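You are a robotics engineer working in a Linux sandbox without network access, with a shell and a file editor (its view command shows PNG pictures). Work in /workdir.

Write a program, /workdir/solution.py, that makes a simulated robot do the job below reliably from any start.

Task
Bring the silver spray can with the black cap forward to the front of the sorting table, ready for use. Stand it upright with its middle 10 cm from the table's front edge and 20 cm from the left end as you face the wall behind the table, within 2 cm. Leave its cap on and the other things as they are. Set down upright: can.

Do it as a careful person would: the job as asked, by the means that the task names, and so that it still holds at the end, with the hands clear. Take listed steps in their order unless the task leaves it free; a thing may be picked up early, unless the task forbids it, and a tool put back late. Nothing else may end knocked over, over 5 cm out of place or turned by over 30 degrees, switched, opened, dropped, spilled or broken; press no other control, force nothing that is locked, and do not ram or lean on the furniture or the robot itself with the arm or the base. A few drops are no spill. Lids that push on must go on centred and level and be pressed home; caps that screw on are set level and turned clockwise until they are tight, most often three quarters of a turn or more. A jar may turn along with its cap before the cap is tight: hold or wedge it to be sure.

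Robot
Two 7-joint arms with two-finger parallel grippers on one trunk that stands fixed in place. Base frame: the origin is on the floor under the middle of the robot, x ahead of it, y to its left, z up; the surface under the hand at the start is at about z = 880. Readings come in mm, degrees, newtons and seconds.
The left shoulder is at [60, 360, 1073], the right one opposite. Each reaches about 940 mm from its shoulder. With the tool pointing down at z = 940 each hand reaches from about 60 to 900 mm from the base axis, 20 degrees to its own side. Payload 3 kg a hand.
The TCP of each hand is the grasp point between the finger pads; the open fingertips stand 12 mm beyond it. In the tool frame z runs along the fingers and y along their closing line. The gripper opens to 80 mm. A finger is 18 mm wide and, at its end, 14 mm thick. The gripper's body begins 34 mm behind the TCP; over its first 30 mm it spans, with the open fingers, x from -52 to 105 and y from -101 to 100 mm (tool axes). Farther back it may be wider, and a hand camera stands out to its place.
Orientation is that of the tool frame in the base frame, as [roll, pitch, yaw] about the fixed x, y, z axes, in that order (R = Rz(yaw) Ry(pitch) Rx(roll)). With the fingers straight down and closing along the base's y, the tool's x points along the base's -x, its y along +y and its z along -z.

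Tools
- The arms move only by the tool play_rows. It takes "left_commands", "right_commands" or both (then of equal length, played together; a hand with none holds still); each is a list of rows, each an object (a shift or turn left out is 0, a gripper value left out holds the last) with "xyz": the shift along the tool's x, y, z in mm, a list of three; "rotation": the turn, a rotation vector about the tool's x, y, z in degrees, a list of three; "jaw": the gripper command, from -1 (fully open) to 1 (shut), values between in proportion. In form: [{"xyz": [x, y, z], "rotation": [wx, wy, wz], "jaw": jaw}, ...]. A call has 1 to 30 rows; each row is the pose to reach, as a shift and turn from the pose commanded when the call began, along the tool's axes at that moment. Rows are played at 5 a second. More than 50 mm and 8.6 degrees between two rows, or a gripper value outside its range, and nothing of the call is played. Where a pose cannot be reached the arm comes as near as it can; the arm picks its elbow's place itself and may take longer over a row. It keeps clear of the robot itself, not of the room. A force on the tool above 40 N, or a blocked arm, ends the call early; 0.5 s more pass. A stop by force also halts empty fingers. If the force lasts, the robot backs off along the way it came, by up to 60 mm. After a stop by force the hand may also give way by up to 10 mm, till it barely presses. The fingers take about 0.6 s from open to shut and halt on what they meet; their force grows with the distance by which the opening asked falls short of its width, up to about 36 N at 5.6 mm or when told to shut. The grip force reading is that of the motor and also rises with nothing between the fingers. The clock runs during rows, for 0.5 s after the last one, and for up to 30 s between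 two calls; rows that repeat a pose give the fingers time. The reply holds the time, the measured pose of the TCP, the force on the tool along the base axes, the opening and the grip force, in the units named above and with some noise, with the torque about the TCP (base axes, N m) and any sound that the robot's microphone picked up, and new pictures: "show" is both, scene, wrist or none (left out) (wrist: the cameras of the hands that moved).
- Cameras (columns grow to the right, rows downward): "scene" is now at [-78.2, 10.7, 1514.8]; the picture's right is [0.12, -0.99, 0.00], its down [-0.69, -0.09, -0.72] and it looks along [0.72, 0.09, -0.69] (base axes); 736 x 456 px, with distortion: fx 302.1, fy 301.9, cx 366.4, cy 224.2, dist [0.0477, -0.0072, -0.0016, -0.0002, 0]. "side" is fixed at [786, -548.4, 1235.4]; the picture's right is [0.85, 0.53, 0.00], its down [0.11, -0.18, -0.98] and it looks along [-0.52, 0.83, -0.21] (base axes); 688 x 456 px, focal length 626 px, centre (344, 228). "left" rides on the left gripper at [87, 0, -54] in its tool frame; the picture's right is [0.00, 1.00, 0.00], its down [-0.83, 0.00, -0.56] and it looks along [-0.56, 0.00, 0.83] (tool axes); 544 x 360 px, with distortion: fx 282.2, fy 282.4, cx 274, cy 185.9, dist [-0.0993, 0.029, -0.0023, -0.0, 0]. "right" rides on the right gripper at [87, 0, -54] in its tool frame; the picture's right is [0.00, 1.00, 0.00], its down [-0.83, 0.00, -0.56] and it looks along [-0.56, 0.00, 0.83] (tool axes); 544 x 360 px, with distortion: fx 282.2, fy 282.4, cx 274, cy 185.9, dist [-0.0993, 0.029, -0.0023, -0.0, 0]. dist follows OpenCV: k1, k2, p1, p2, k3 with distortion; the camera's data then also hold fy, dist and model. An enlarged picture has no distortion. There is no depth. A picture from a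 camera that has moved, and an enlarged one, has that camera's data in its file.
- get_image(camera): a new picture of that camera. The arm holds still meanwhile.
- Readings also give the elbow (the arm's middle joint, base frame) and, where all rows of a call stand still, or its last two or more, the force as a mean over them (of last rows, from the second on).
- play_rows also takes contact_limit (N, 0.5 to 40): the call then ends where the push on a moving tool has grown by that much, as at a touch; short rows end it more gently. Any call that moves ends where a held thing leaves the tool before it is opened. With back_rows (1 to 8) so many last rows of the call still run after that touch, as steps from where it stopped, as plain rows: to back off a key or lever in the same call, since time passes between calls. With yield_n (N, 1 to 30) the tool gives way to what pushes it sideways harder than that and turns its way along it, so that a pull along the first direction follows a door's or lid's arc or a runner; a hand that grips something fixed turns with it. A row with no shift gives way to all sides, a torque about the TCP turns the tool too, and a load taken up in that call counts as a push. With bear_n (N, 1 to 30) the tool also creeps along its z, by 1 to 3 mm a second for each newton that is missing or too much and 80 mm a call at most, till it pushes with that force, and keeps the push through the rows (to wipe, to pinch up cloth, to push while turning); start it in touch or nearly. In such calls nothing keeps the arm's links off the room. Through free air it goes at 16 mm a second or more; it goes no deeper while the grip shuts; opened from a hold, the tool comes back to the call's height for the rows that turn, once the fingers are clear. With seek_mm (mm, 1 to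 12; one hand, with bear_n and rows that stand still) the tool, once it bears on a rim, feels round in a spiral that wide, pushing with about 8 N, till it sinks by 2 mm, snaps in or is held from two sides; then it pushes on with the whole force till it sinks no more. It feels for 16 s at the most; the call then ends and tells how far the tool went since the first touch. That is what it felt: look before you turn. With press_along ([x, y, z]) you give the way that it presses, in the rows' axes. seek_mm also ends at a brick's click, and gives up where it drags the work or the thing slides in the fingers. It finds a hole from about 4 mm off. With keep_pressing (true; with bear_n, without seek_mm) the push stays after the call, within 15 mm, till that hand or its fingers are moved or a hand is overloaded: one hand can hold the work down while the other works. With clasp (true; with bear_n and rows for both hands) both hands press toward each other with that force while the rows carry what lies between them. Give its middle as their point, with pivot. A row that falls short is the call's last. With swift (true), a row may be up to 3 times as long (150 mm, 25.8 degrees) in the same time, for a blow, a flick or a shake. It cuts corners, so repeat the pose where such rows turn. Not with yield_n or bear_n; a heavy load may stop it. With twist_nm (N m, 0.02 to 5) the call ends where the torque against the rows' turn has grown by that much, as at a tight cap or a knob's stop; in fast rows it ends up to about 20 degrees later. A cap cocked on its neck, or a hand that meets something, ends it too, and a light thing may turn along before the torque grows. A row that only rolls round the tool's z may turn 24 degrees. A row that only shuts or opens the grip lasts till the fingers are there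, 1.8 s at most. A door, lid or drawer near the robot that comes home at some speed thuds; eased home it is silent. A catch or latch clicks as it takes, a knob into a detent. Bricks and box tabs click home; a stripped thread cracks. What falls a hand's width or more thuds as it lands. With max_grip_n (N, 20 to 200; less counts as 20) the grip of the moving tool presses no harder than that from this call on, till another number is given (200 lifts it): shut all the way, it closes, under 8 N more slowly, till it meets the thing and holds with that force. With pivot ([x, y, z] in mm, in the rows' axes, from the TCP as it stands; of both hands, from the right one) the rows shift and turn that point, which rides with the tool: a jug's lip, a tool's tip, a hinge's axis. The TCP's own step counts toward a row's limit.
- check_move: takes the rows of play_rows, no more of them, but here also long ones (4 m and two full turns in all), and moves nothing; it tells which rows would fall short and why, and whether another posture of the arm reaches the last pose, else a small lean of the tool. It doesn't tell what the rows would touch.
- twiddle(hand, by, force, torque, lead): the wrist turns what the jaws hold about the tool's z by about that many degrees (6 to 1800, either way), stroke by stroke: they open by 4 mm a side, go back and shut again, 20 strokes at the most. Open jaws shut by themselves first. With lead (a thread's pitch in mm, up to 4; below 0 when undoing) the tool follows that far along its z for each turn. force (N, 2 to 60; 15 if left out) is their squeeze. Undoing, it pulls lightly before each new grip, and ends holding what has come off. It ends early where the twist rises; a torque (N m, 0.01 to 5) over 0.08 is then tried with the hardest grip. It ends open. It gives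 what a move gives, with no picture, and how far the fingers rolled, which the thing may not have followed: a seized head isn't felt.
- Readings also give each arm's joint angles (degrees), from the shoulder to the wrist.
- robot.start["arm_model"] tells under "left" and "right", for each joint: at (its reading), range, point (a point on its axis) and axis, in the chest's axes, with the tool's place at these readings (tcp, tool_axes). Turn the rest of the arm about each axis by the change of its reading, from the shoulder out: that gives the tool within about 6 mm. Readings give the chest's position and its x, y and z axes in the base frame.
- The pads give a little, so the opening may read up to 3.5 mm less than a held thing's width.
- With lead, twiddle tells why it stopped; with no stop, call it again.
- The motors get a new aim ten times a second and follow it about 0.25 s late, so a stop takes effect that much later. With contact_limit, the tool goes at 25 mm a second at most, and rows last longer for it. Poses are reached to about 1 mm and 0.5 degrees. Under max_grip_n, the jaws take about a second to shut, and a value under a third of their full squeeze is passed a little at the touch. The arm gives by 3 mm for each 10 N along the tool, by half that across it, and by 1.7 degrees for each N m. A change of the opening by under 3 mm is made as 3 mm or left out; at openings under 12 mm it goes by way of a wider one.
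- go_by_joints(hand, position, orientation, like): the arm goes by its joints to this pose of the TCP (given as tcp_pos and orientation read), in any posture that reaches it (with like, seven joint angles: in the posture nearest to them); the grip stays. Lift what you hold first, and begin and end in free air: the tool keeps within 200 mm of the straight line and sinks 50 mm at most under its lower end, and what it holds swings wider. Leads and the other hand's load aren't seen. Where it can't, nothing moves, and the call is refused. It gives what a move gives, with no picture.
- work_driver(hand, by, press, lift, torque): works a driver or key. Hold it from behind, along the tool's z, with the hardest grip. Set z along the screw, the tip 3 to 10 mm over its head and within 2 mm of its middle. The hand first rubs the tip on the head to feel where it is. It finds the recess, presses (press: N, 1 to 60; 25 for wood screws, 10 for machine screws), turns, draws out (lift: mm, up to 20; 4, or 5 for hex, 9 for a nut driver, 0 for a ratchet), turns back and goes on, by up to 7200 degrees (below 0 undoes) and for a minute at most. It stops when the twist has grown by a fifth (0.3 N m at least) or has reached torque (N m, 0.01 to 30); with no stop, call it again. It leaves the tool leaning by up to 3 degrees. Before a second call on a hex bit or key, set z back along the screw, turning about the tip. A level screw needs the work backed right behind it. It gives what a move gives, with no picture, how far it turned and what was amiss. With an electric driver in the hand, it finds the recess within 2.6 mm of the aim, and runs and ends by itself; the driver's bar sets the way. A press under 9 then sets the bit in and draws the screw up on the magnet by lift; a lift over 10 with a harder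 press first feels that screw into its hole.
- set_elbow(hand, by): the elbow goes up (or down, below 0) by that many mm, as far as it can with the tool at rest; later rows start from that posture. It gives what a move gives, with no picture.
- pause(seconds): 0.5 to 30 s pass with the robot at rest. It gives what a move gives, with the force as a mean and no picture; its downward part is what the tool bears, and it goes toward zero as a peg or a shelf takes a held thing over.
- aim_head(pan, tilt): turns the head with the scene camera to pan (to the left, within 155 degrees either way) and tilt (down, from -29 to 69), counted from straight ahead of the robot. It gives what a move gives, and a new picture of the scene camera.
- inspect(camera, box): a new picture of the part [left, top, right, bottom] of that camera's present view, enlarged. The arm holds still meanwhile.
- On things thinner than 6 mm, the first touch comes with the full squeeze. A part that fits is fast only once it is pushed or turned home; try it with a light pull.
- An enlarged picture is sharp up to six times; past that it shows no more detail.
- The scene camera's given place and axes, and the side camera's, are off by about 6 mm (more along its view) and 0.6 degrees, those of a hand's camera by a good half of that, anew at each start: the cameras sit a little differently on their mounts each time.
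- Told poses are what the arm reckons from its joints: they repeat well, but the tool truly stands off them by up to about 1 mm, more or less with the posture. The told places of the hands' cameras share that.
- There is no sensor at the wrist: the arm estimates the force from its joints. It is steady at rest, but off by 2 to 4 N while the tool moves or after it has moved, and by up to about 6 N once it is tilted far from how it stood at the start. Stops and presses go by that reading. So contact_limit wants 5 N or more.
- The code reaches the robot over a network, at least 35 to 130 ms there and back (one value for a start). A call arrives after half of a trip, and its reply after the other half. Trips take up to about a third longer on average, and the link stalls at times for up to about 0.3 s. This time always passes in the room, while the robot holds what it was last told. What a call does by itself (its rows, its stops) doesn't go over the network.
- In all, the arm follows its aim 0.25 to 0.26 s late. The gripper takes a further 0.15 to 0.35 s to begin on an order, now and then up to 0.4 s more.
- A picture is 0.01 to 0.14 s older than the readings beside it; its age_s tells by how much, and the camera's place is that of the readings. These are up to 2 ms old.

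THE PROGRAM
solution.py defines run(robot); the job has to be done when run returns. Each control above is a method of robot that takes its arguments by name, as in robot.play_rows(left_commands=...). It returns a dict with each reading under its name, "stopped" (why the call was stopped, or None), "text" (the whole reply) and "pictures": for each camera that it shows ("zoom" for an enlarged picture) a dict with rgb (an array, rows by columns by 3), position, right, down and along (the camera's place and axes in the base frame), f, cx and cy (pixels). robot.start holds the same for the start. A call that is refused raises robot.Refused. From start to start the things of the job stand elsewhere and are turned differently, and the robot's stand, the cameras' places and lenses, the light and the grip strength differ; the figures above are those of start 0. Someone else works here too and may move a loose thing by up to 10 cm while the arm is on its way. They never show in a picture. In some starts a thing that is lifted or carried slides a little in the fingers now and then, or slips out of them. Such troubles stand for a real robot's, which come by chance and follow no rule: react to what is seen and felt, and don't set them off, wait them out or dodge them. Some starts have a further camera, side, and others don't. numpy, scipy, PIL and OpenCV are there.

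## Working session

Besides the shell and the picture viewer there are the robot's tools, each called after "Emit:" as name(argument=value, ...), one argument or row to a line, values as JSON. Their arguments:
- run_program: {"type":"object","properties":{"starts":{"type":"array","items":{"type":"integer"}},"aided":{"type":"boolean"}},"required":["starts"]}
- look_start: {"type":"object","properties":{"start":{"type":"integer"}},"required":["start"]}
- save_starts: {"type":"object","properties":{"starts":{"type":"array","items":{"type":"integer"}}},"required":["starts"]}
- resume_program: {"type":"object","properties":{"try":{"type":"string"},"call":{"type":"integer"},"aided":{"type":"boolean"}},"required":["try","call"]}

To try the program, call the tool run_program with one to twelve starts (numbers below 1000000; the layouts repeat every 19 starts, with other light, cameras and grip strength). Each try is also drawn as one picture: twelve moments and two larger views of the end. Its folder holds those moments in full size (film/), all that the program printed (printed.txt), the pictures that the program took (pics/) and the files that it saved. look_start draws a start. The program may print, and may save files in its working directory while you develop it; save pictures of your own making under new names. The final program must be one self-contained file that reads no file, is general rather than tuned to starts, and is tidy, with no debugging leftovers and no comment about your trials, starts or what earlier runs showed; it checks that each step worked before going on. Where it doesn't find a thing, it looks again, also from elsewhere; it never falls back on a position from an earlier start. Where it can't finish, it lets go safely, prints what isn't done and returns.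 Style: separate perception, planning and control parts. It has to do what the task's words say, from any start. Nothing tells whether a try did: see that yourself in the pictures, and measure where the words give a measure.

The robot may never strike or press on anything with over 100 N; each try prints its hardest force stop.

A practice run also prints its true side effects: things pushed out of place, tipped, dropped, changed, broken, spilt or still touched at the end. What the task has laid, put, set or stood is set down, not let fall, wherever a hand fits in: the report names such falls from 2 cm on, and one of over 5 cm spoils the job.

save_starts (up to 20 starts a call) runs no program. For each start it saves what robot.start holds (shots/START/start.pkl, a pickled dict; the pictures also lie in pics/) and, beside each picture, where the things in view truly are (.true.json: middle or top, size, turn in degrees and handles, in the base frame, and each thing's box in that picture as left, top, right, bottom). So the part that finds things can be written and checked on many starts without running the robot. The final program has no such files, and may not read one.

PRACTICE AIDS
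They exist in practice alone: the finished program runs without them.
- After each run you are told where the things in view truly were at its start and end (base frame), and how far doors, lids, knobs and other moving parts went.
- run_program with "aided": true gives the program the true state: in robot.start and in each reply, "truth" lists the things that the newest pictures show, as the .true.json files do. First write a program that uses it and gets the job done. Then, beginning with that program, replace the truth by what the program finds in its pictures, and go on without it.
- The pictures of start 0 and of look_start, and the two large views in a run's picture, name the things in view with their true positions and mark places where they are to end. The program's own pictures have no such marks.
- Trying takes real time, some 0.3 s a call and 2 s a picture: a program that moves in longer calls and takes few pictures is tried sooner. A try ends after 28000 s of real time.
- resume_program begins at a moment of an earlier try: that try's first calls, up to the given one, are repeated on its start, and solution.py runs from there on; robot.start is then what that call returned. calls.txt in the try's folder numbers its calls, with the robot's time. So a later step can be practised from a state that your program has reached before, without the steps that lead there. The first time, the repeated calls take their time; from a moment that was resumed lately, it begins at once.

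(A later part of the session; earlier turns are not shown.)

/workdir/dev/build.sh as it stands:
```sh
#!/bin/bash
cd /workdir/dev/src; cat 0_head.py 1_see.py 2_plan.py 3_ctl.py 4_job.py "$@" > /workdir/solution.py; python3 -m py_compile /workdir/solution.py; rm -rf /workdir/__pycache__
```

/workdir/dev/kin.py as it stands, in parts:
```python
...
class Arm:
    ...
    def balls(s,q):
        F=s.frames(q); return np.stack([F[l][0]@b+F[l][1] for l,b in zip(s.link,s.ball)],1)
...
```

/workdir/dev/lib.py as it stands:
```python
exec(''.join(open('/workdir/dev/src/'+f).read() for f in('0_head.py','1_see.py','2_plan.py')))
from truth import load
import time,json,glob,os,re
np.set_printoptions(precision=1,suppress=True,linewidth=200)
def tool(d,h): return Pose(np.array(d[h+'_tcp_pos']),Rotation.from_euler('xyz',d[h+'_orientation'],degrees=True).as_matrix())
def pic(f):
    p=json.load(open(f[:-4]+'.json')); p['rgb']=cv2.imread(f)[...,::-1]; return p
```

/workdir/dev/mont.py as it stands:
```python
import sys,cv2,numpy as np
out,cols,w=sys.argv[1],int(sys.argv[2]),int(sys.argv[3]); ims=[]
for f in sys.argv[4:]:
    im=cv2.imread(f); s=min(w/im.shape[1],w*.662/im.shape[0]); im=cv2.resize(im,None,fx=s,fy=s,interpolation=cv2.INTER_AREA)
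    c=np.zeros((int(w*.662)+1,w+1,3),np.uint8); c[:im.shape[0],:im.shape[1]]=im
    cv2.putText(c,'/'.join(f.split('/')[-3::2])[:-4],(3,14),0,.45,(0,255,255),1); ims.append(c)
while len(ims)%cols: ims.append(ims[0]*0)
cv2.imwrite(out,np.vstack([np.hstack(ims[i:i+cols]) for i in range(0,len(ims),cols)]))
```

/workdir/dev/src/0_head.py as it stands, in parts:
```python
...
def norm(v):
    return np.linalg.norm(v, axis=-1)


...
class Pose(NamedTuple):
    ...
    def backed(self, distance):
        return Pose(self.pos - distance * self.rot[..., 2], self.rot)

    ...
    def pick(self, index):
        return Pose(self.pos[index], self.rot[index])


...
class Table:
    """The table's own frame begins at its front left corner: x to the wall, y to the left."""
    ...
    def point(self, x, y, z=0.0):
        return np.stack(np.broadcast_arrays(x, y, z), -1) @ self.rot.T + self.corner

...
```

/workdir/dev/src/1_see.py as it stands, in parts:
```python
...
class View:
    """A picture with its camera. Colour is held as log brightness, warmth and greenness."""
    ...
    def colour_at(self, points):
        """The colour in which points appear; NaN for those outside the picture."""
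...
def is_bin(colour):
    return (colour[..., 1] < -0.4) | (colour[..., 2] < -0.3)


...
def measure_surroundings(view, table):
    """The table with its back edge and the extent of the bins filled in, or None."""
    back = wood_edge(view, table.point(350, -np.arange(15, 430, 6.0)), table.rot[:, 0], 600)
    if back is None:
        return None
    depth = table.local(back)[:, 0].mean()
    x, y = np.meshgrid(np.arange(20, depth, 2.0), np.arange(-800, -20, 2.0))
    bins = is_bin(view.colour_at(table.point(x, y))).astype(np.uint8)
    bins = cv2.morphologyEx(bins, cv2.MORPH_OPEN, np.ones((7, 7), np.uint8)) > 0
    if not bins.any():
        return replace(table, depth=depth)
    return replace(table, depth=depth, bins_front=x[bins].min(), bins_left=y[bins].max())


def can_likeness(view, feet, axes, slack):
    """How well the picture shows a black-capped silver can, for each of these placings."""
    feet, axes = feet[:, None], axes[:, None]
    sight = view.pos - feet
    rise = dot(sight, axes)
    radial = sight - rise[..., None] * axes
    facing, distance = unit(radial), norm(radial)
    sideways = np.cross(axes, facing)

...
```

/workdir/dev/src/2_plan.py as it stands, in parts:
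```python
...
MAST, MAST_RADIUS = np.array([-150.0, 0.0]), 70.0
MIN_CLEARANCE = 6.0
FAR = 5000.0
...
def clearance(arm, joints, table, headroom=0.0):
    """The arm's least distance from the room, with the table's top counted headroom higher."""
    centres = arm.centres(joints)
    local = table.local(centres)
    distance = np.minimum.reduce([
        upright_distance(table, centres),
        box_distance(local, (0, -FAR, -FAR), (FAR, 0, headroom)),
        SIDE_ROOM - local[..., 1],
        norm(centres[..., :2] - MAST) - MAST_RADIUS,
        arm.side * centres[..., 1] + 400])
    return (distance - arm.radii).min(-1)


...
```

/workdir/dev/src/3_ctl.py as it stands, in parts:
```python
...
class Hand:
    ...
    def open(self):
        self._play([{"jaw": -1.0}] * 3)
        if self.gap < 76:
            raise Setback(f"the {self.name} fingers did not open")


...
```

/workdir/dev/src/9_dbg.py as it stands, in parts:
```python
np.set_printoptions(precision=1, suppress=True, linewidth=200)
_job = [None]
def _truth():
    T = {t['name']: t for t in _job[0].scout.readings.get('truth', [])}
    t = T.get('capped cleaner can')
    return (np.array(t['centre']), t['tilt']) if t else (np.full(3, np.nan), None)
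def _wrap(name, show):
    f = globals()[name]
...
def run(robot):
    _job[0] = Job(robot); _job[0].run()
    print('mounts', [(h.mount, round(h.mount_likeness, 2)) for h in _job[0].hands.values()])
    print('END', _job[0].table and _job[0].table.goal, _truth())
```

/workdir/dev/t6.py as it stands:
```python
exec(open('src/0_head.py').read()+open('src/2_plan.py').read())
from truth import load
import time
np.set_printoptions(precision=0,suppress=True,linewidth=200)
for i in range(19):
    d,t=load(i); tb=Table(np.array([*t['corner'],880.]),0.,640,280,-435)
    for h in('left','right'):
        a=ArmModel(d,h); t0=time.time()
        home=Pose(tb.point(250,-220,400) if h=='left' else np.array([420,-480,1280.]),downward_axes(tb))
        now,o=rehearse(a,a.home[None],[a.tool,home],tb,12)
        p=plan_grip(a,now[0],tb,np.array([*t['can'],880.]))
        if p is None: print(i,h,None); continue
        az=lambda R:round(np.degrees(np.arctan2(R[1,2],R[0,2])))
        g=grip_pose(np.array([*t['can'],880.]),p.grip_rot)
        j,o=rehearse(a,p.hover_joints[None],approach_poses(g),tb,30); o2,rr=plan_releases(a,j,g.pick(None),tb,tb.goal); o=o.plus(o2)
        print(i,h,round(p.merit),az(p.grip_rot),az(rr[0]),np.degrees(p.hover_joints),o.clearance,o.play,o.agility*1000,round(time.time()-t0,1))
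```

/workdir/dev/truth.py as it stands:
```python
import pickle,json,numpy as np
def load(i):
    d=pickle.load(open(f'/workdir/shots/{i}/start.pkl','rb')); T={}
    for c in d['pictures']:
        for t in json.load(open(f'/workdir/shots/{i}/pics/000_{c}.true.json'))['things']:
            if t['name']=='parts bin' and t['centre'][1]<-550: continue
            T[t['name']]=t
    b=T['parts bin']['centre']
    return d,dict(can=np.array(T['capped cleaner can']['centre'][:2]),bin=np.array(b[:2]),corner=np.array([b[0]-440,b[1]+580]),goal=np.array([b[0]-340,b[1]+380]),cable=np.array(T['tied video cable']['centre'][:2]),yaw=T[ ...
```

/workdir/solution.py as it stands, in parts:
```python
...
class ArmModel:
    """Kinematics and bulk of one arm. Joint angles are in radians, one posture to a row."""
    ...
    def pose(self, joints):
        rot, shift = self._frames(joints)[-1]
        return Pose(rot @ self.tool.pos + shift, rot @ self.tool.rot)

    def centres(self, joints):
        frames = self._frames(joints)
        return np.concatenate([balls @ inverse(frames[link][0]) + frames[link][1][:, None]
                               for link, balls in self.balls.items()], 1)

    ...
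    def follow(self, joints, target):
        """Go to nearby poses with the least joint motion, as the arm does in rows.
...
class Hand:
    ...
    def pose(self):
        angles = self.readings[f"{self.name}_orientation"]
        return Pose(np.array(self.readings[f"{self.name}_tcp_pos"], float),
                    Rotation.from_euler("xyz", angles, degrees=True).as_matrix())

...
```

Emit:
run_program(
  starts=[2],
  aided=true,
)

```text
start 2: the program ran to its end; ended at 68 s after 59 calls; force stops 0; side effects: none; picture: runs/005_start2/film.png
truly, at the start (base frame, mm): capped cleaner can middle [799.0, -159.0, 962.0], turned -113.0 degrees; sorting table top [560.0, -500.0, 880.0], turned -180.0 degrees; parts bin middle [680.0, -380.0, 950.0], turned -90.0 degrees; tied video cable middle [370.0, -298.0, 889.0], turned -100.0 degrees; can cap middle [799.0, -159.0, 1063.0], turned -113.0 degrees; laptop battery middle [360.0, -500.0, 890.0], turned -75.0 degrees; parts bin middle [680.0, -710.0, 950.0], turned -90.0 degrees
truly, at the end (base frame, mm): capped cleaner can middle [343.0, -3.0, 962.0], turned -113.0 degrees; sorting table top [560.0, -500.0, 880.0], turned -180.0 degrees; can cap middle [343.0, -3.0, 1063.0], turned -113.0 degrees; tied video cable middle [370.0, -298.0, 889.0], turned -100.0 degrees
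h as was asked; the commanded pose now lies on the row's line, as far along as the tool got  
      51.1 r R [339.   -0.3 999.9] [ 36.  27.  46. 125. -75. 121. -26.] [4.0, 2.2, 0.5] 80.0 clr 62   
      55.9 r R [268.9  57.  999.2] [140.  43. -58. 119. -39.  91. -48.] [3.9, 3.3, -0.5] 80.0 clr -52   
      56.6 r R [269.1  56.9 999.2] [140.  43. -58. 119. -39.  91. -48.] [3.9, 3.4, -0.5] 80.0 clr -52   
Setback: the right hand fell short of its aim.
      57.5 r R [269.1  56.9 999.2] [140.  43. -58. 119. -39.  91. -48.] [3.8, 3.4, -0.5] 80.0 clr -52   
Setback: the right hand fell short of its aim.
      58.5 r R [269.1  56.9 999.2] [140.  43. -58. 119. -39.  91. -48.] [3.9, 3.3, -0.5] 80.0 clr -52   
Setback: the right hand fell short of its aim.
      59.4 r R [269.1  56.9 999.2] [140.  43. -58. 119. -39.  91. -48.] [3.8, 3.4, -0.5] 80.0 clr -52   
Setback: the right hand fell short of its aim.
      60.3 r R [269.1  56.9 999.2] [140.  43. -58. 119. -39.  91. -48.] [3.8, 3.4, -0.5] 80.0 clr -52   
Setback: the right hand fell short of its aim.
      61.2 r R [269.1  56.9 999.2] [140.  43. -58. 119. -39.  91. -48.] [3.8, 3.4, -0.6] 80.0 clr -52   
Setback: the right hand fell short of its aim.
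      62.1 r R [269.1  56.9 999.2] [140.  43. -58. 119. -39.  91. -48.] [3.9, 3.4, -0.5] 80.0 clr -52   
Setback: the right hand fell short of its aim.
      63.1 r R [269.1  56.9 999.2] [140.  43. -58. 119. -39.  91. -48.] [3.8, 3.4, -0.5] 80.0 clr -52   
Setback: the right hand fell short of its aim.
      64.0 r R [269.1  56.9 999.2] [140.  43. -58. 119. -39.  91. -48.] [3.9, 3.4, -0.5] 80.0 clr -52   
Setback: the right hand fell short of its aim.
      64.9 r R [269.1  56.9 999.2] [140.  43. -58. 119. -39.  91. -48.] [3.8, 3.3, -0.4] 80.0 clr -52   
Setback: the right hand fell short of its aim.
      65.8 r R [269.1  56.9 999.2] [140.  43. -58. 119. -39.  91. -48.] [3.8, 3.4, -0.4] 80.0 clr -52   
Setback: the right hand fell short of its aim.
      66.7 r R [269.1  56.9 999.2] [140.  43. -58. 119. -39.  91. -48.] [3.8, 3.4, -0.4] 80.0 clr -52   
Setback: the right hand fell short of its aim.
      67.6 r R [269.1  56.9 999.2] [140.  43. -58. 119. -39.  91. -48.] [3.8, 3.4, -0.5] 80.0 clr -52   
Could not withdraw: the right hand fell short of its aim.
Not done: the can was not seen standing at its place.
mounts [(array([ 3. , -1.6,  0.3]), np.float32(0.91)), (array([ 2.6, -1. , -3.5]), np.float32(0.85))]
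END [340.2  -1.7 880. ] (array([343.,  -3., 962.]), 0)
```

```bash
cd /workdir/runs/005_start2; head -75 printed.txt | cut -c1-190
```

```text
  rough_table [240.1 195.  880. ] -1.00 deg depth inf bins inf -inf
      1.1 r R [ 539.6 -358.1 1170.2] [  1. -15.  -0. 120.  -0.  75.   0.] [1.1, 0.9, -0.7] 80.0 None   
      2.3 r J [ 419.9 -470.4 1280.6] [ -5. -32.  -9. 118.  -4.  93. -12.] [-0.2, 1.6, 0.4] 80.0 None  off 1 
      3.8 l J [ 358.6  113.  1189.9] [ 17. -13.  11. 114.  18. 109.  28.] [0.4, 1.7, 0.4] 80.0 None  off 1 
  measure_corner [238.2 197.3 880. ] 0.56 deg depth inf bins inf -inf
      5.8 l J [ 530.3  -20.  1269.8] [33. 11.  7. 75. -1. 94. 40.] [-1.1, 0.8, -1.4] 80.0 None  off 2 
  measure_surroundings [238.2 197.3 880. ] 0.56 deg depth 640 bins 286 -452
  find_standing_can [ 798.  -160.7  965. ] tilt 0.0 s 0.70 err [-1.  -1.7  3. ] truetilt 0
  plan_grip ('left', 59, -49, array([  0.,  19.,  34., 100., 143.,  28.,  23.]))
  plan_grip ('right', 66, -39, array([  12.,   22.,   36.,  102., -104.,   92.,  -61.]))
      11.8 l J [ 420.5  469.2 1280. ] [ 11. -33. -19. 118. -11.  94.  -5.] [-0.2, 1.4, -0.3] 80.0 clr 218  off 0 
      14.5 r J [ 580.  -376.5 1233.1] [  5.  -5.  12. 110. -54.  92. -36.] [-0.8, 5.6, 3.3] 80.0 clr 162  off 2 
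      16.4 r J [ 679.4  -63.9 1177.1] [  14.   22.   33.  102. -103.   91.  -60.] [2.9, 2.7, -2.5] 80.0 clr 156  off 3 
  fit_standing_can [ 799.4 -160.3  961.2] tilt 0.0 s 0.76 err [ 0.4 -1.3 -0.8] truetilt 0
      19.9 r R [681.4 -63.5 999.2] [  18.   38.   29.  103. -109.   96.  -45.] [2.0, 2.3, -0.8] 80.0 clr 61   
  fit_standing_can [ 799.7 -160.1  962.1] tilt 0.0 s 0.78 err [ 0.7 -1.1  0.1] truetilt 0
      21.5 r R [712.7 -88.  999.4] [  16.   39.   27.  101. -111.   93.  -46.] [1.7, 3.9, 0.3] 80.0 clr 61   
  fit_standing_can [ 799.2 -159.3  962.6] tilt 0.0 s 0.76 err [ 0.2 -0.3  0.6] truetilt 0
      22.9 r R [ 739.1 -109.2 1000.1] [  15.   40.   25.   99. -112.   90.  -47.] [2.4, 3.9, 1.4] 80.0 clr 62   
  fit_standing_can [ 799.2 -158.9  962.6] tilt 0.0 s 0.78 err [0.2 0.1 0.6] truetilt 0
      24.2 r R [ 762.4 -128.4  999.6] [  12.   41.   25.   97. -115.   87.  -47.] [2.7, 3.3, 2.2] 80.0 clr 61   
  fit_standing_can [ 798.9 -158.9  962.8] tilt 0.0 s 0.79 err [-0.1  0.1  0.8] truetilt 0
      25.6 r R [ 780.7 -144.6 1001.4] [  11.   42.   24.   95. -116.   85.  -48.] [4.5, 2.7, 1.3] 80.0 clr 53   
  fit_standing_can [ 799.  -158.9  962.5] tilt 0.0 s 0.77 err [0.  0.1 0.5] truetilt 0
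      26.8 r R [ 796.8 -157.4  999.4] [  10.   43.   23.   92. -116.   83.  -49.] [3.0, 3.9, 0.1] 80.0 clr 40   
  fit_standing_can [ 798.9 -158.9  962.7] tilt 0.0 s 0.75 err [-0.1  0.1  0.7] truetilt 0
      28.6 r R [ 796.7 -157.3  999.7] [  10.   43.   23.   92. -116.   83.  -49.] [2.3, 3.8, 0.5] 63.2 clr 40   
  fit_held_can ('[ 799.  -159.1  962.6] tilt 0.1 s 0.75 err [ 0.  -0.1 -0.4] truetilt 0', array([-119.5,   -0.4,    3.5]), 63.2)
      30.9 r R [ 796.9 -156.6 1027. ] [  10.   40.   23.   93. -115.   82.  -51.] [3.1, 3.2, -2.1] 63.2 clr 40   
  fit_held_can ('[ 799.  -158.8  989.9] tilt 0.1 s 0.77 err [-0.   0.2 -0.1] truetilt 0', array([-119.6,    0.1,    3.5]), 63.2)
      33.2 r R [ 720.2 -131.8 1028.3] [  11.   33.   27.  106. -111.   89.  -46.] [4.3, 2.7, -1.8] 63.2 clr 67   
  fit_held_can ('[ 723.1 -134.1  991.4] tilt 0.5 s 0.74 err [ 0.1 -1.1  0.4] truetilt 0', array([-119.4,   -0.3,    4.8]), 63.2)
      35.7 r R [ 644. -105. 1028.] [  15.   26.   30.  116. -104.   94.  -42.] [4.7, 3.0, -0.6] 63.2 clr 90   
  fit_held_can ('[ 645.8 -106.5  990.9] tilt 0.4 s 0.73 err [-0.2 -0.5 -0.1] truetilt 0', array([-119.6,    0. ,    3.1]), 63.2)
      38.2 r R [ 567.4  -78.5 1028.1] [ 17.  23.  36. 123. -98. 100. -40.] [2.7, 4.1, -2.7] 63.2 clr 90   
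  fit_held_can ('[569.2 -80.7 991.2] tilt 0.1 s 0.73 err [-0.8 -0.7  0.2] truetilt 0', array([-119.3,    0.2,    3.1]), 63.2)
      40.5 r R [ 491.7  -51.8 1027.8] [ 22.  20.  39. 126. -90. 106. -37.] [2.5, 2.4, -0.8] 63.2 clr 90   
  fit_held_can ('[493.8 -54.1 990.8] tilt 0.2 s 0.73 err [-0.2 -0.1 -0.2] truetilt 0', array([-119.5,    0.1,    3.8]), 63.2)
      43.0 r R [ 414.5  -25.4 1028. ] [ 28.  20.  43. 128. -81. 112. -34.] [3.0, 1.7, -3.2] 63.2 clr 91   
  fit_held_can ('[415.2 -26.5 991.3] tilt 1.1 s 0.72 err [-1.8  0.5  0.3] truetilt 0', array([-119.2,    0.1,    0.3]), 63.2)
      45.4 r R [ 338.8   -1.2 1027.1] [ 34.  23.  48. 126. -75. 121. -30.] [3.7, 2.9, -2.4] 63.2 clr 89   
  fit_held_can ('[340.2  -2.5 990. ] tilt 0.1 s 0.73 err [-0.8  0.5 -0. ] truetilt 1', array([-119.6,   -0.1,    0.8]), 63.2)
      47.0 r R [ 339.1   -0.2 1009.7] [ 35.  26.  47. 126. -75. 121. -28.] [3.4, 4.1, -2.6] 63.2 clr 71   
  fit_held_can ('[340.5  -1.4 973. ] tilt 0.1 s 0.72 err [-1.5  0.6  0. ] truetilt 1', array([-119.2,   -0.2,    0.8]), 63.2)
      48.1 r R [ 338.6   -0.1 1005.3] [ 36.  26.  46. 125. -75. 121. -27.] [5.1, 2.8, -0.6] 63.2 clr 67   
      49.6 r R [339.   -0.3 999.9] [ 36.  27.  46. 125. -75. 121. -26.] [4.3, 1.8, 0.1] 63.2 clr 62 stopped in row 5 (right hand): the force on the tool changed by as much as was asked; the 
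      51.1 r R [339.   -0.3 999.9] [ 36.  27.  46. 125. -75. 121. -26.] [4.0, 2.2, 0.5] 80.0 clr 62   
      55.9 r R [268.9  57.  999.2] [140.  43. -58. 119. -39.  91. -48.] [3.9, 3.3, -0.5] 80.0 clr -52   
      56.6 r R [269.1  56.9 999.2] [140.  43. -58. 119. -39.  91. -48.] [3.9, 3.4, -0.5] 80.0 clr -52   
Setback: the right hand fell short of its aim.
      57.5 r R [269.1  56.9 999.2] [140.  43. -58. 119. -39.  91. -48.] [3.8, 3.4, -0.5] 80.0 clr -52   
Setback: the right hand fell short of its aim.
      58.5 r R [269.1  56.9 999.2] [140.  43. -58. 119. -39.  91. -48.] [3.9, 3.3, -0.5] 80.0 clr -52   
Setback: the right hand fell short of its aim.
      59.4 r R [269.1  56.9 999.2] [140.  43. -58. 119. -39.  91. -48.] [3.8, 3.4, -0.5] 80.0 clr -52   
Setback: the right hand fell short of its aim.
      60.3 r R [269.1  56.9 999.2] [140.  43. -58. 119. -39.  91. -48.] [3.8, 3.4, -0.5] 80.0 clr -52   
Setback: the right hand fell short of its aim.
      61.2 r R [269.1  56.9 999.2] [140.  43. -58. 119. -39.  91. -48.] [3.8, 3.4, -0.6] 80.0 clr -52   
Setback: the right hand fell short of its aim.
      62.1 r R [269.1  56.9 999.2] [140.  43. -58. 119. -39.  91. -48.] [3.9, 3.4, -0.5] 80.0 clr -52   
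Setback: the right hand fell short of its aim.
      63.1 r R [269.1  56.9 999.2] [140.  43. -58. 119. -39.  91. -48.] [3.8, 3.4, -0.5] 80.0 clr -52   
Setback: the right hand fell short of its aim.
      64.0 r R [269.1  56.9 999.2] [140.  43. -58. 119. -39.  91. -48.] [3.9, 3.4, -0.5] 80.0 clr -52   
Setback: the right hand fell short of its aim.
      64.9 r R [269.1  56.9 999.2] [140.  43. -58. 119. -39.  91. -48.] [3.8, 3.3, -0.4] 80.0 clr -52   
Setback: the right hand fell short of its aim.
      65.8 r R [269.1  56.9 999.2] [140.  43. -58. 119. -39.  91. -48.] [3.8, 3.4, -0.4] 80.0 clr -52   
Setback: the right hand fell short of its aim.
      66.7 r R [269.1  56.9 999.2] [140.  43. -58. 119. -39.  91. -48.] [3.8, 3.4, -0.4] 80.0 clr -52   
Setback: the right hand fell short of its aim.
      67.6 r R [269.1  56.9 999.2] [140.  43. -58. 119. -39.  91. -48.] [3.8, 3.4, -0.5] 80.0 clr -52   
Could not withdraw: the right hand fell short of its aim.
Not done: the can was not seen standing at its place.
```

View /workdir/runs/005_start2/film.png

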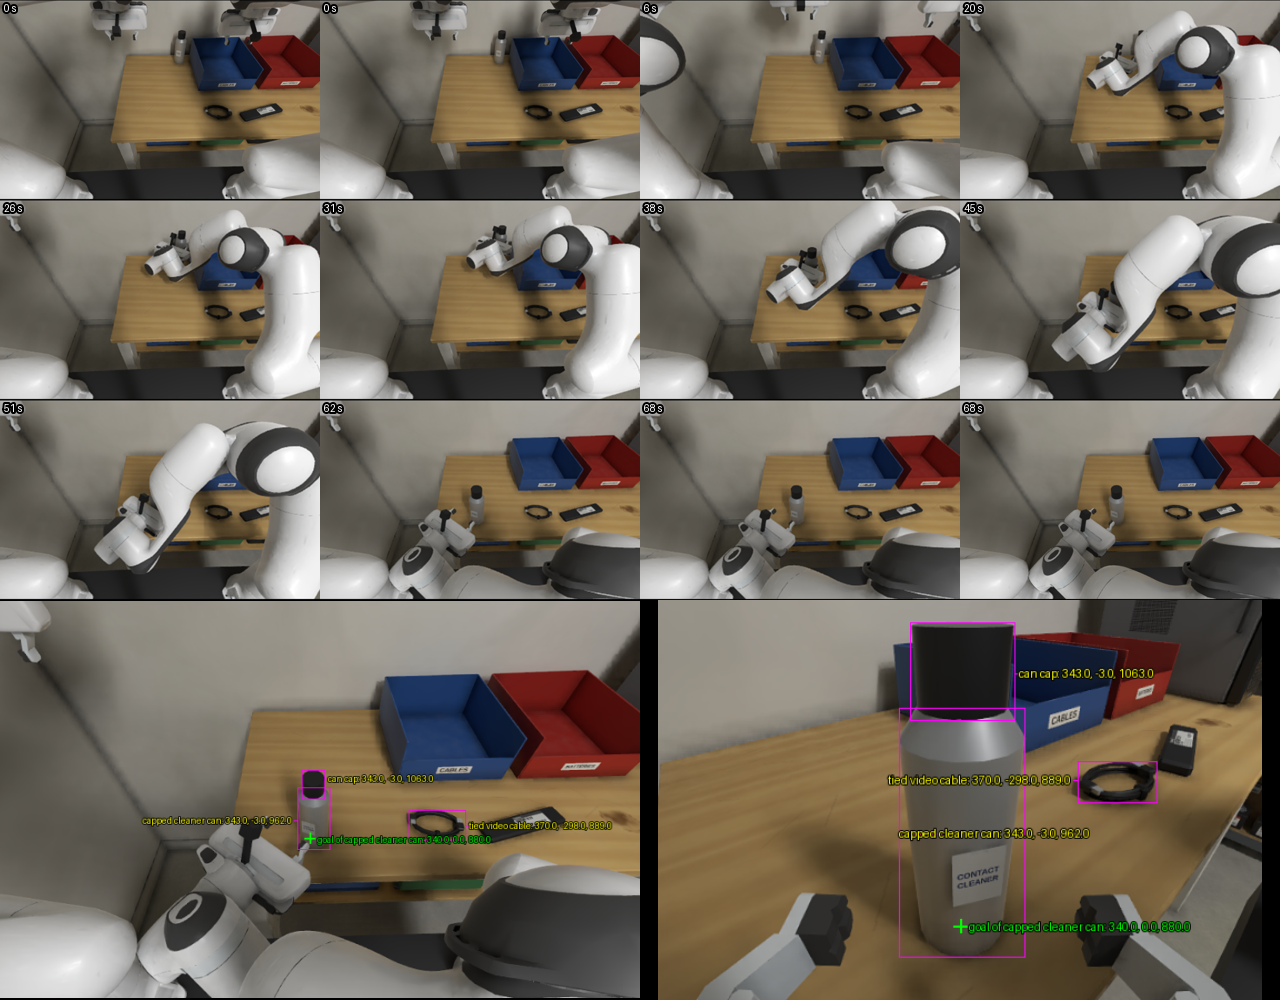

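```bash
cd /workdir/runs/005_start2; grep -n -E ' (49.6|51.1|55.9) s' calls.txt; ls pics | grep png | head -9 | tr '\n' ' '; cd pics; python3 /workdir/dev/mont.py /workdir/pics/o.png 2 544 005_left.png 007_left.png
cd /workdir/dev; cat > t10.py <<'EOF'
from lib import *
d,t=load(2); a=ArmModel(d,'right'); tb=Table(np.array([*t['corner'],880.]),0.,640,280,-435)
q=np.radians([[36,27,46,125,-75,121,-26.]]); p=a.pose(q).pick(0)
for b in range(0,151,15):
    q,m,ag=a.follow(q,p.backed(b)); c=a.centres(q)[0]
    print(b,np.degrees(q[0]),ag*100,'left base',(norm(c[:,:2]-[60,360])-a.radii).min().round(),'wrist',c[10])
EOF
python3 t10.py
cat > src/x.py <<'EOF'

np.set_printoptions(precision=1, suppress=True, linewidth=200)
def run(robot):
    for back in (30,50,60,70,80,90,120):
        r=robot.check_move(right_commands=[dict(xyz=[0,0,-back*k/5]) for k in range(1,6)]); print(back,r['text'])
    for k in range(9):
        r=robot.play_rows(right_commands=[dict(xyz=[0,0,-10])]); print(r['time_s'],r['right_tcp_pos'],r['right_joint angles'],r['stopped'],r['text'].split('head pan')[1][20:])
EOF
cat src/0_head.py src/x.py > ../solution.py
```

```text
44:44 49.6 s play_rows
45:45 51.1 s play_rows
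46:46 55.9 s play_rows
000_left.png 000_right.png 000_scene.png 000_side.png 001_scene.png 005_left.png 008_left.png 009_left.png 014_right.png 0 [ 36.  27.  46. 125. -75. 121. -26.] [17.3] left base 170.0 wrist [ 154.7  103.8 1078.4]
15 [ 37.7  28.4  46.2 123.3 -74.2 122.6 -25.7] [17.3] left base 157.0 wrist [ 143.5  113.8 1078.6]
30 [ 39.4  29.8  46.4 121.6 -73.5 124.3 -25.3] [17.4] left base 143.0 wrist [ 132.3  123.8 1078.7]
45 [ 41.2  31.2  46.5 119.7 -72.8 125.9 -25. ] [17.5] left base 131.0 wrist [ 121.1  133.8 1078.9]
60 [ 43.   32.6  46.5 117.8 -72.2 127.5 -24.7] [17.5] left base 118.0 wrist [ 109.8  143.7 1079. ]
75 [ 44.9  34.1  46.5 115.8 -71.7 129.  -24.5] [17.5] left base 106.0 wrist [  98.5  153.6 1079.1]
90 [ 46.8  35.5  46.4 113.6 -71.2 130.5 -24.2] [17.5] left base 94.0 wrist [  87.2  163.5 1079.2]
105 [ 48.7  37.   46.4 111.4 -70.8 132.  -24.1] [17.4] left base 83.0 wrist [  75.9  173.3 1079.2]
120 [ 50.6  38.5  46.2 109.1 -70.5 133.5 -24. ] [17.3] left base 73.0 wrist [  64.5  183.1 1079.3]
135 [ 52.6  40.   46.  106.7 -70.3 134.9 -23.9] [17.1] left base 64.0 wrist [  53.   192.7 1079.2]
150 [ 54.6  41.6  45.8 104.2 -70.1 136.3 -24. ] [16.9] left base 56.0 wrist [  41.5  202.3 1079.1][ WARN:0@0.014] global loadsave.cpp:275 findDecoder imread_('007_left.png'): can't open/read file: check file path/integrity
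Traceback (most recent call last):
  File "/workdir/dev/mont.py", line 4, in <module>
    im=cv2.imread(f); s=min(w/im.shape[1],w*.662/im.shape[0]); im=cv2.resize(im,None,fx=s,fy=s,interpolation=cv2.INTER_AREA)
                              ^^^^^^^^
AttributeError: 'NoneType' object has no attribute 'shape'
```

View /workdir/pics/o.png

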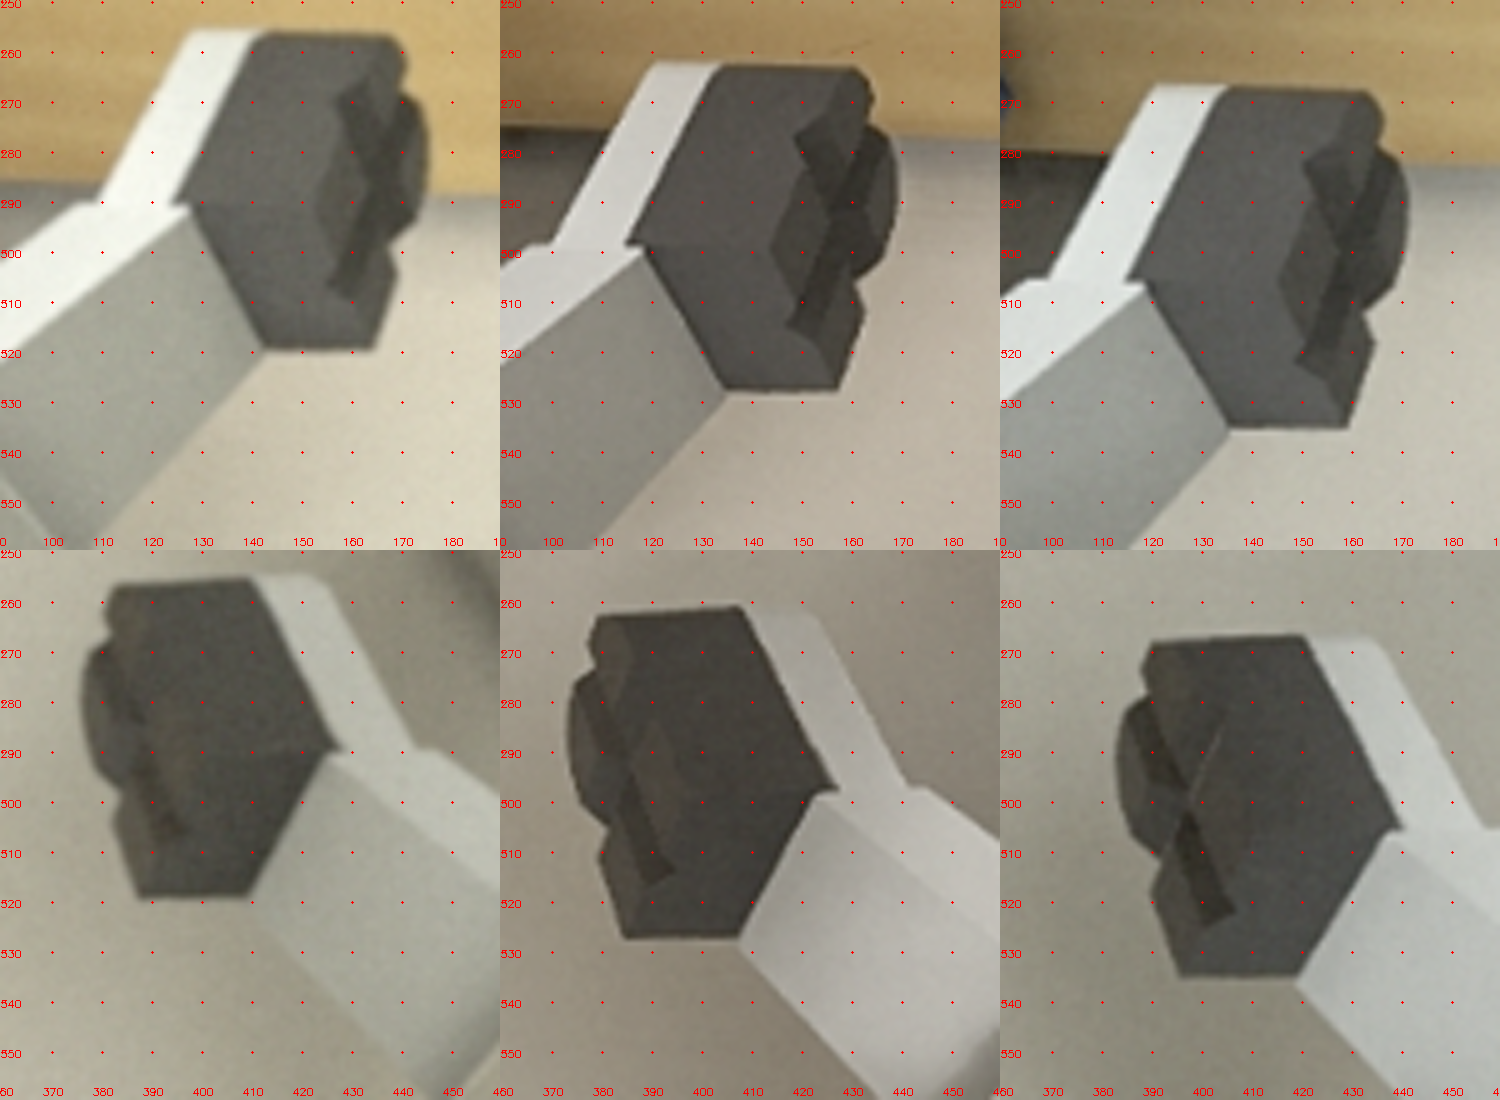

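```bash
cd /workdir/runs/005_start2/pics; python3 /workdir/dev/mont.py /workdir/pics/o.png 2 544 005_left.png 008_left.png
```

```text
(no output)
```

View /workdir/pics/o.png

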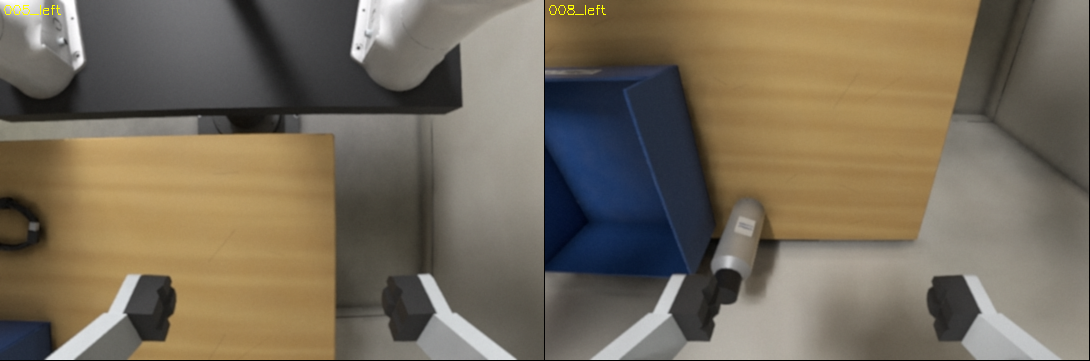

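Emit:
resume_program(
  try="runs/005_start2",
  call=45,
)

```text
start 2: the program ran to its end; ended at 61 s after 16 calls; force stops 0; side effects: none; picture: runs/006_start2/film.png
truly, at the start (base frame, mm): capped cleaner can middle [799.0, -159.0, 962.0], turned -113.0 degrees; sorting table top [560.0, -500.0, 880.0], turned -180.0 degrees; parts bin middle [680.0, -380.0, 950.0], turned -90.0 degrees; tied video cable middle [370.0, -298.0, 889.0], turned -100.0 degrees; can cap middle [799.0, -159.0, 1063.0], turned -113.0 degrees; laptop battery middle [360.0, -500.0, 890.0], turned -75.0 degrees; parts bin middle [680.0, -710.0, 950.0], turned -90.0 degrees
truly, at the end (base frame, mm): capped cleaner can middle [343.0, -3.0, 962.0], turned -113.0 degrees; sorting table top [560.0, -500.0, 880.0], turned -180.0 degrees; can cap middle [343.0, -3.0, 1063.0], turned -113.0 degrees; tied video cable middle [370.0, -298.0, 889.0], turned -100.0 degrees
30 every row is in reach
50 every row is in reach
60 every row is in reach
70 every row is in reach
80 every row is in reach
90 every row is in reach
120 right hand would fall short: row 4, 5 (row 4: the arm would meet the other arm; short by 8.0 mm and 0.0 degrees; no clear posture reaches the last pose from here; it does with the tool turned by [0.0, 0.0, 15.0] degrees about the base axes)
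52.2 [330.3, 5.8, 1000.2] [37.2, 27.8, 46.2, 124.3, -74.6, 122.2, -26.1] None 
52.9 [322.8, 11.5, 1000.1] [38.3, 28.7, 46.2, 123.3, -74.1, 123.2, -25.9] None 
53.7 [315.4, 18.6, 1000.2] [39.6, 29.5, 46.2, 122.0, -73.6, 124.3, -25.8] None 
54.4 [307.6, 24.8, 999.2] [40.8, 30.6, 46.2, 120.8, -73.1, 125.3, -25.5] None 
55.2 [300.1, 31.1, 999.5] [42.1, 31.5, 46.1, 119.5, -72.7, 126.3, -25.3] None 
55.9 [291.9, 37.6, 999.2] [43.4, 32.4, 46.2, 118.3, -72.2, 127.3, -25.1] None 
56.7 [284.2, 43.3, 999.6] [44.6, 33.2, 46.1, 117.1, -71.7, 128.3, -24.9] None 
57.4 [276.3, 51.0, 999.2] [46.0, 34.3, 46.0, 115.5, -71.4, 129.3, -24.8] None 
60.6 [268.9, 57.2, 999.6] [139.2, 41.6, -56.9, 119.1, -40.0, 91.5, -47.2] None
```

```bash
cd /workdir/dev; cat >> lib.py <<'EOF'
def px(v,X):
    l=(np.atleast_2d(X)-v.pos)@v.axes.T
    return cv2.projectPoints(l.astype(float),np.zeros(3),np.zeros(3),np.array([[v.focal[0],0,v.centre[0]],[0,v.focal[1],v.centre[1]],[0,0,1]]),v.dist)[0][:,0]
EOF
cat > t11.py <<'EOF'
from lib import *
out=[]
for f,sh in (('../runs/005_start2/pics/008_left.png',[-3,-1.6,-.3]),('../runs/005_start2/pics/017_right.png',0)):
    if not os.path.exists(f): f=sorted(glob.glob('../runs/005_start2/pics/*right.png'))[2]
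    p=pic(f); v=View(p,np.array(sh)); im=cv2.resize(p['rgb'],None,fx=2,fy=2); m=cv2.resize(is_bin(v.colour).astype(np.uint8),None,fx=2,fy=2)
    im=(255*(im/255)**.7).astype(np.uint8)
    cv2.drawContours(im,cv2.findContours(m,cv2.RETR_LIST,1)[0],-1,(0,255,0),1)
    for z in(880,1020):
        for x in np.linspace(520,840,9): cv2.circle(im,tuple((px(v,[x,-235,z])[0]*2+.5).astype(int)),2,(255,0,0),-1)
    out.append(im[:,:700] if not out else im[:,388:])
cv2.imwrite('../pics/o.png',np.hstack(out)[...,::-1])
EOF
python3 t11.py
```

```text
(no output)
```

View /workdir/pics/o.png

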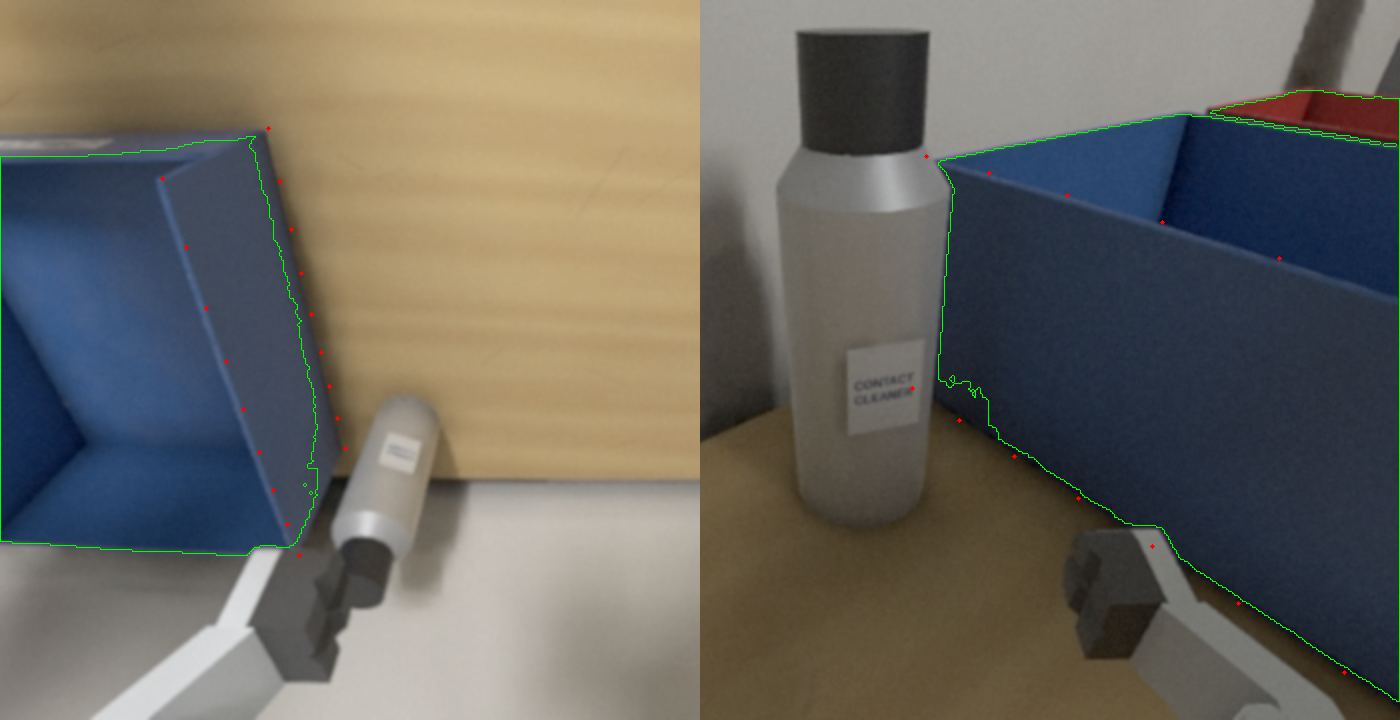

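```bash
cd /workdir/dev && python3 - <<'EOF'
s=open('src/1_see.py').read()
a=s.index("    bins = is_bin(view.colour_at(table.point(x, y)))"); b=s.index("def can_likeness")
s=s[:a]+'''    colour = view.colour_at(table.point(x, y))
    vivid = cv2.morphologyEx(is_bin(colour).astype(np.uint8), cv2.MORPH_OPEN, np.ones((7, 7)))
    # Near its foot a bin mirrors the wood and looks almost grey.
    bins = cv2.dilate(vivid, np.ones((25, 25))) & (is_bin(colour) | (colour[..., 1] < 0.05))
    bins = cv2.morphologyEx(bins, cv2.MORPH_OPEN, np.ones((30, 30))) > 0
    if not bins.any():
        return replace(table, depth=depth)
    return replace(table, depth=depth, bins_front=x[bins].min() - 3, bins_left=y[bins].max() + 3)


'''+s[b:]
open('src/1_see.py','w').write(s)
s=open('src/2_plan.py').read()
s=s.replace("""        arm.side * centres[..., 1] + 400])
    return (distance - arm.radii).min(-1)
""","""        norm(centres[..., :2] - arm.points[0, :2] * (1, -1)) - SHOULDER_RADIUS,
        arm.side * centres[..., 1] + 360]) - arm.radii
    outer = slice(len(arm.balls[2]) + len(arm.balls[4]), None)
    from_base = centres[:, outer] - arm.points[0]
    from_base[..., 2] = np.maximum(from_base[..., 2], 0)
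    own_base = norm(from_base) - arm.radii[outer] - SHOULDER_RADIUS
    return np.minimum(distance.min(-1), own_base.min(-1))
""")
s=s.replace("MIN_CLEARANCE = 6.0","SHOULDER_RADIUS = 135.0\nMIN_CLEARANCE = 6.0")
s=s.replace('''"""The arm's least distance from the room, with the table's top counted headroom higher."""''','''"""The arm's least distance from the room and the robot; the table counts headroom higher."""''')
open('src/2_plan.py','w').write(s)
s=open('src/9_dbg.py').read()
s=s.replace("_job = [None]","""_job = [None]
import builtins
_log = open('log.txt', 'w')
def print(*a):
    builtins.print(*a, file=_log, flush=True)
    if not str(a[0]).startswith(' '): builtins.print(*a)""")
s=s.replace("    print('mounts'","    print(' mounts'")
open('src/9_dbg.py','w').write(s)
EOF
./build.sh 9_dbg.py; python3 t6.py | awk '{print $1,$2,$3,$4,$5}' | tr '\n' ';'
```

```text
0 left 68 0 0;0 right 69 0 0;1 left 68 0 0;1 right 69 0 -15;2 left 57 -50 -100;2 right 55 -45 -15;3 left 68 15 0;3 right 69 0 -15;4 left 68 0 0;4 right 69 0 0;5 left 68 5 5;5 right 69 0 0;6 left None  ;6 right 57 -5 -5;7 left 68 5 5;7 right 69 0 -30;8 left 68 -5 10;8 right 67 -55 -5;9 left 68 0 15;9 right 69 0 0;10 left 68 0 0;10 right 69 0 0;11 left 67 -15 15;11 right 68 -15 0;12 left 68 0 0;12 right 69 0 0;13 left 66 -70 -100;13 right 54 -50 -20;14 left 67 40 10;14 right 69 0 -15;15 left 68 0 0;15 right 69 5 -10;16 left 68 0 0;16 right 66 -5 -5;17 left 67 -20 -20;17 right 68 -20 -5;18 left 66 -65 -80;18 right 57 -50 -50;
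```

Emit:
run_program(
  starts=[6,2,0,14],
  aided=true,
)

```text
start 6: the program ran to its end; ended at 11 s after 28 calls; force stops 0; side effects: none; picture: runs/007_start6/film.png
truly, at the start (base frame, mm): capped cleaner can middle [927.0, -21.0, 962.0], turned -168.0 degrees; tied video cable middle [470.0, -130.0, 889.0], turned -100.0 degrees; parts bin middle [780.0, -380.0, 950.0], turned -90.0 degrees; laptop battery middle [460.0, -500.0, 890.0], turned -75.0 degrees; can cap middle [927.0, -21.0, 1063.0], turned -168.0 degrees
truly, at the end (base frame, mm): capped cleaner can middle [927.0, -21.0, 962.0], turned -168.0 degrees; tied video cable middle [470.0, -130.0, 889.0], turned -100.0 degrees; laptop battery middle [460.0, -500.0, 890.0], turned -75.0 degrees
Setback: the left arm has no clear way.
Setback: the left arm has no clear way.
Setback: the left arm has no clear way.
Setback: the left arm has no clear way.
Setback: the left arm has no clear way.
Setback: the left arm has no clear way.
Setback: the left arm has no clear way.
Setback: the left arm has no clear way.
Setback: the left arm has no clear way.
Setback: the left arm has no clear way.
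Setback: the left arm has no clear way.
Setback: the left arm has no clear way.
Not done: the can was not seen standing at its place.
END None (array([927., -21., 962.]), 0)

start 2: the program ran to its end; ended at 114 s after 102 calls; force stops 0; side effects: none; picture: runs/007_start2/film.png
truly, at the start (base frame, mm): capped cleaner can middle [799.0, -159.0, 962.0], turned -113.0 degrees; sorting table top [560.0, -500.0, 880.0], turned -180.0 degrees; parts bin middle [680.0, -380.0, 950.0], turned -90.0 degrees; tied video cable middle [370.0, -298.0, 889.0], turned -100.0 degrees; can cap middle [799.0, -159.0, 1063.0], turned -113.0 degrees; laptop battery middle [360.0, -500.0, 890.0], turned -75.0 degrees; parts bin middle [680.0, -710.0, 950.0], turned -90.0 degrees
truly, at the end (base frame, mm): capped cleaner can middle [341.0, -1.0, 962.0], turned -151.0 degrees; sorting table top [560.0, -500.0, 880.0], turned -180.0 degrees; laptop battery middle [360.0, -500.0, 890.0], turned -75.0 degrees; tied video cable middle [370.0, -298.0, 889.0], turned -100.0 degrees
Setback: the can is not seen in the fingers.
Setback: the can is not seen in the fingers.
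Done: the can stands 3 mm from its place, with its cap on.
END [340.   -1.8 880. ] (array([341.,  -1., 962.]), 0)

start 0: the program ran to its end; ended at 10 s after 27 calls; force stops 0; side effects: none; picture: runs/007_start0/film.png
truly, at the start (base frame, mm): capped cleaner can middle [520.0, 29.0, 962.0], turned -82.0 degrees; can cap middle [520.0, 29.0, 1063.0], turned -82.0 degrees; tied video cable middle [470.0, -253.0, 889.0], turned -100.0 degrees; parts bin middle [780.0, -380.0, 950.0], turned -90.0 degrees
truly, at the end (base frame, mm): capped cleaner can middle [520.0, 29.0, 962.0], turned -82.0 degrees; can cap middle [520.0, 29.0, 1063.0], turned -82.0 degrees; laptop battery middle [460.0, -500.0, 890.0], turned -75.0 degrees; tied video cable middle [470.0, -253.0, 889.0], turned -100.0 degrees
Setback: the left arm has no clear way.
Setback: the left arm has no clear way.
Setback: the left arm has no clear way.
Setback: the left arm has no clear way.
Setback: the left arm has no clear way.
Setback: the left arm has no clear way.
Setback: the left arm has no clear way.
Setback: the left arm has no clear way.
Setback: the left arm has no clear way.
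Setback: the left arm has no clear way.
Setback: the left arm has no clear way.
Setback: the left arm has no clear way.
Not done: the can was not seen standing at its place.
END None (array([520.,  29., 962.]), 0)

start 14: the program ran to its end; ended at 82 s after 65 calls; force stops 0; side effects: none; picture: runs/007_start14/film.png
truly, at the start (base frame, mm): capped cleaner can middle [463.0, 117.0, 962.0], turned -115.0 degrees; can cap middle [463.0, 117.0, 1063.0], turned -115.0 degrees; parts bin middle [680.0, -380.0, 950.0], turned -90.0 degrees; tied video cable middle [315.0, -220.0, 889.0], turned -100.0 degrees
truly, at the end (base frame, mm): capped cleaner can middle [331.0, -5.0, 962.0], turned -140.0 degrees; laptop battery middle [360.0, -500.0, 890.0], turned -75.0 degrees
Setback: the left hand was stopped: stopped in row 9 (left hand): the held thing left the tool; the commanded pose is now the measured one.
Done: the can stands 1 mm from its place, with its cap on.
END [335.3  -3.  880. ] (array([331.,  -5., 962.]), 0)
```

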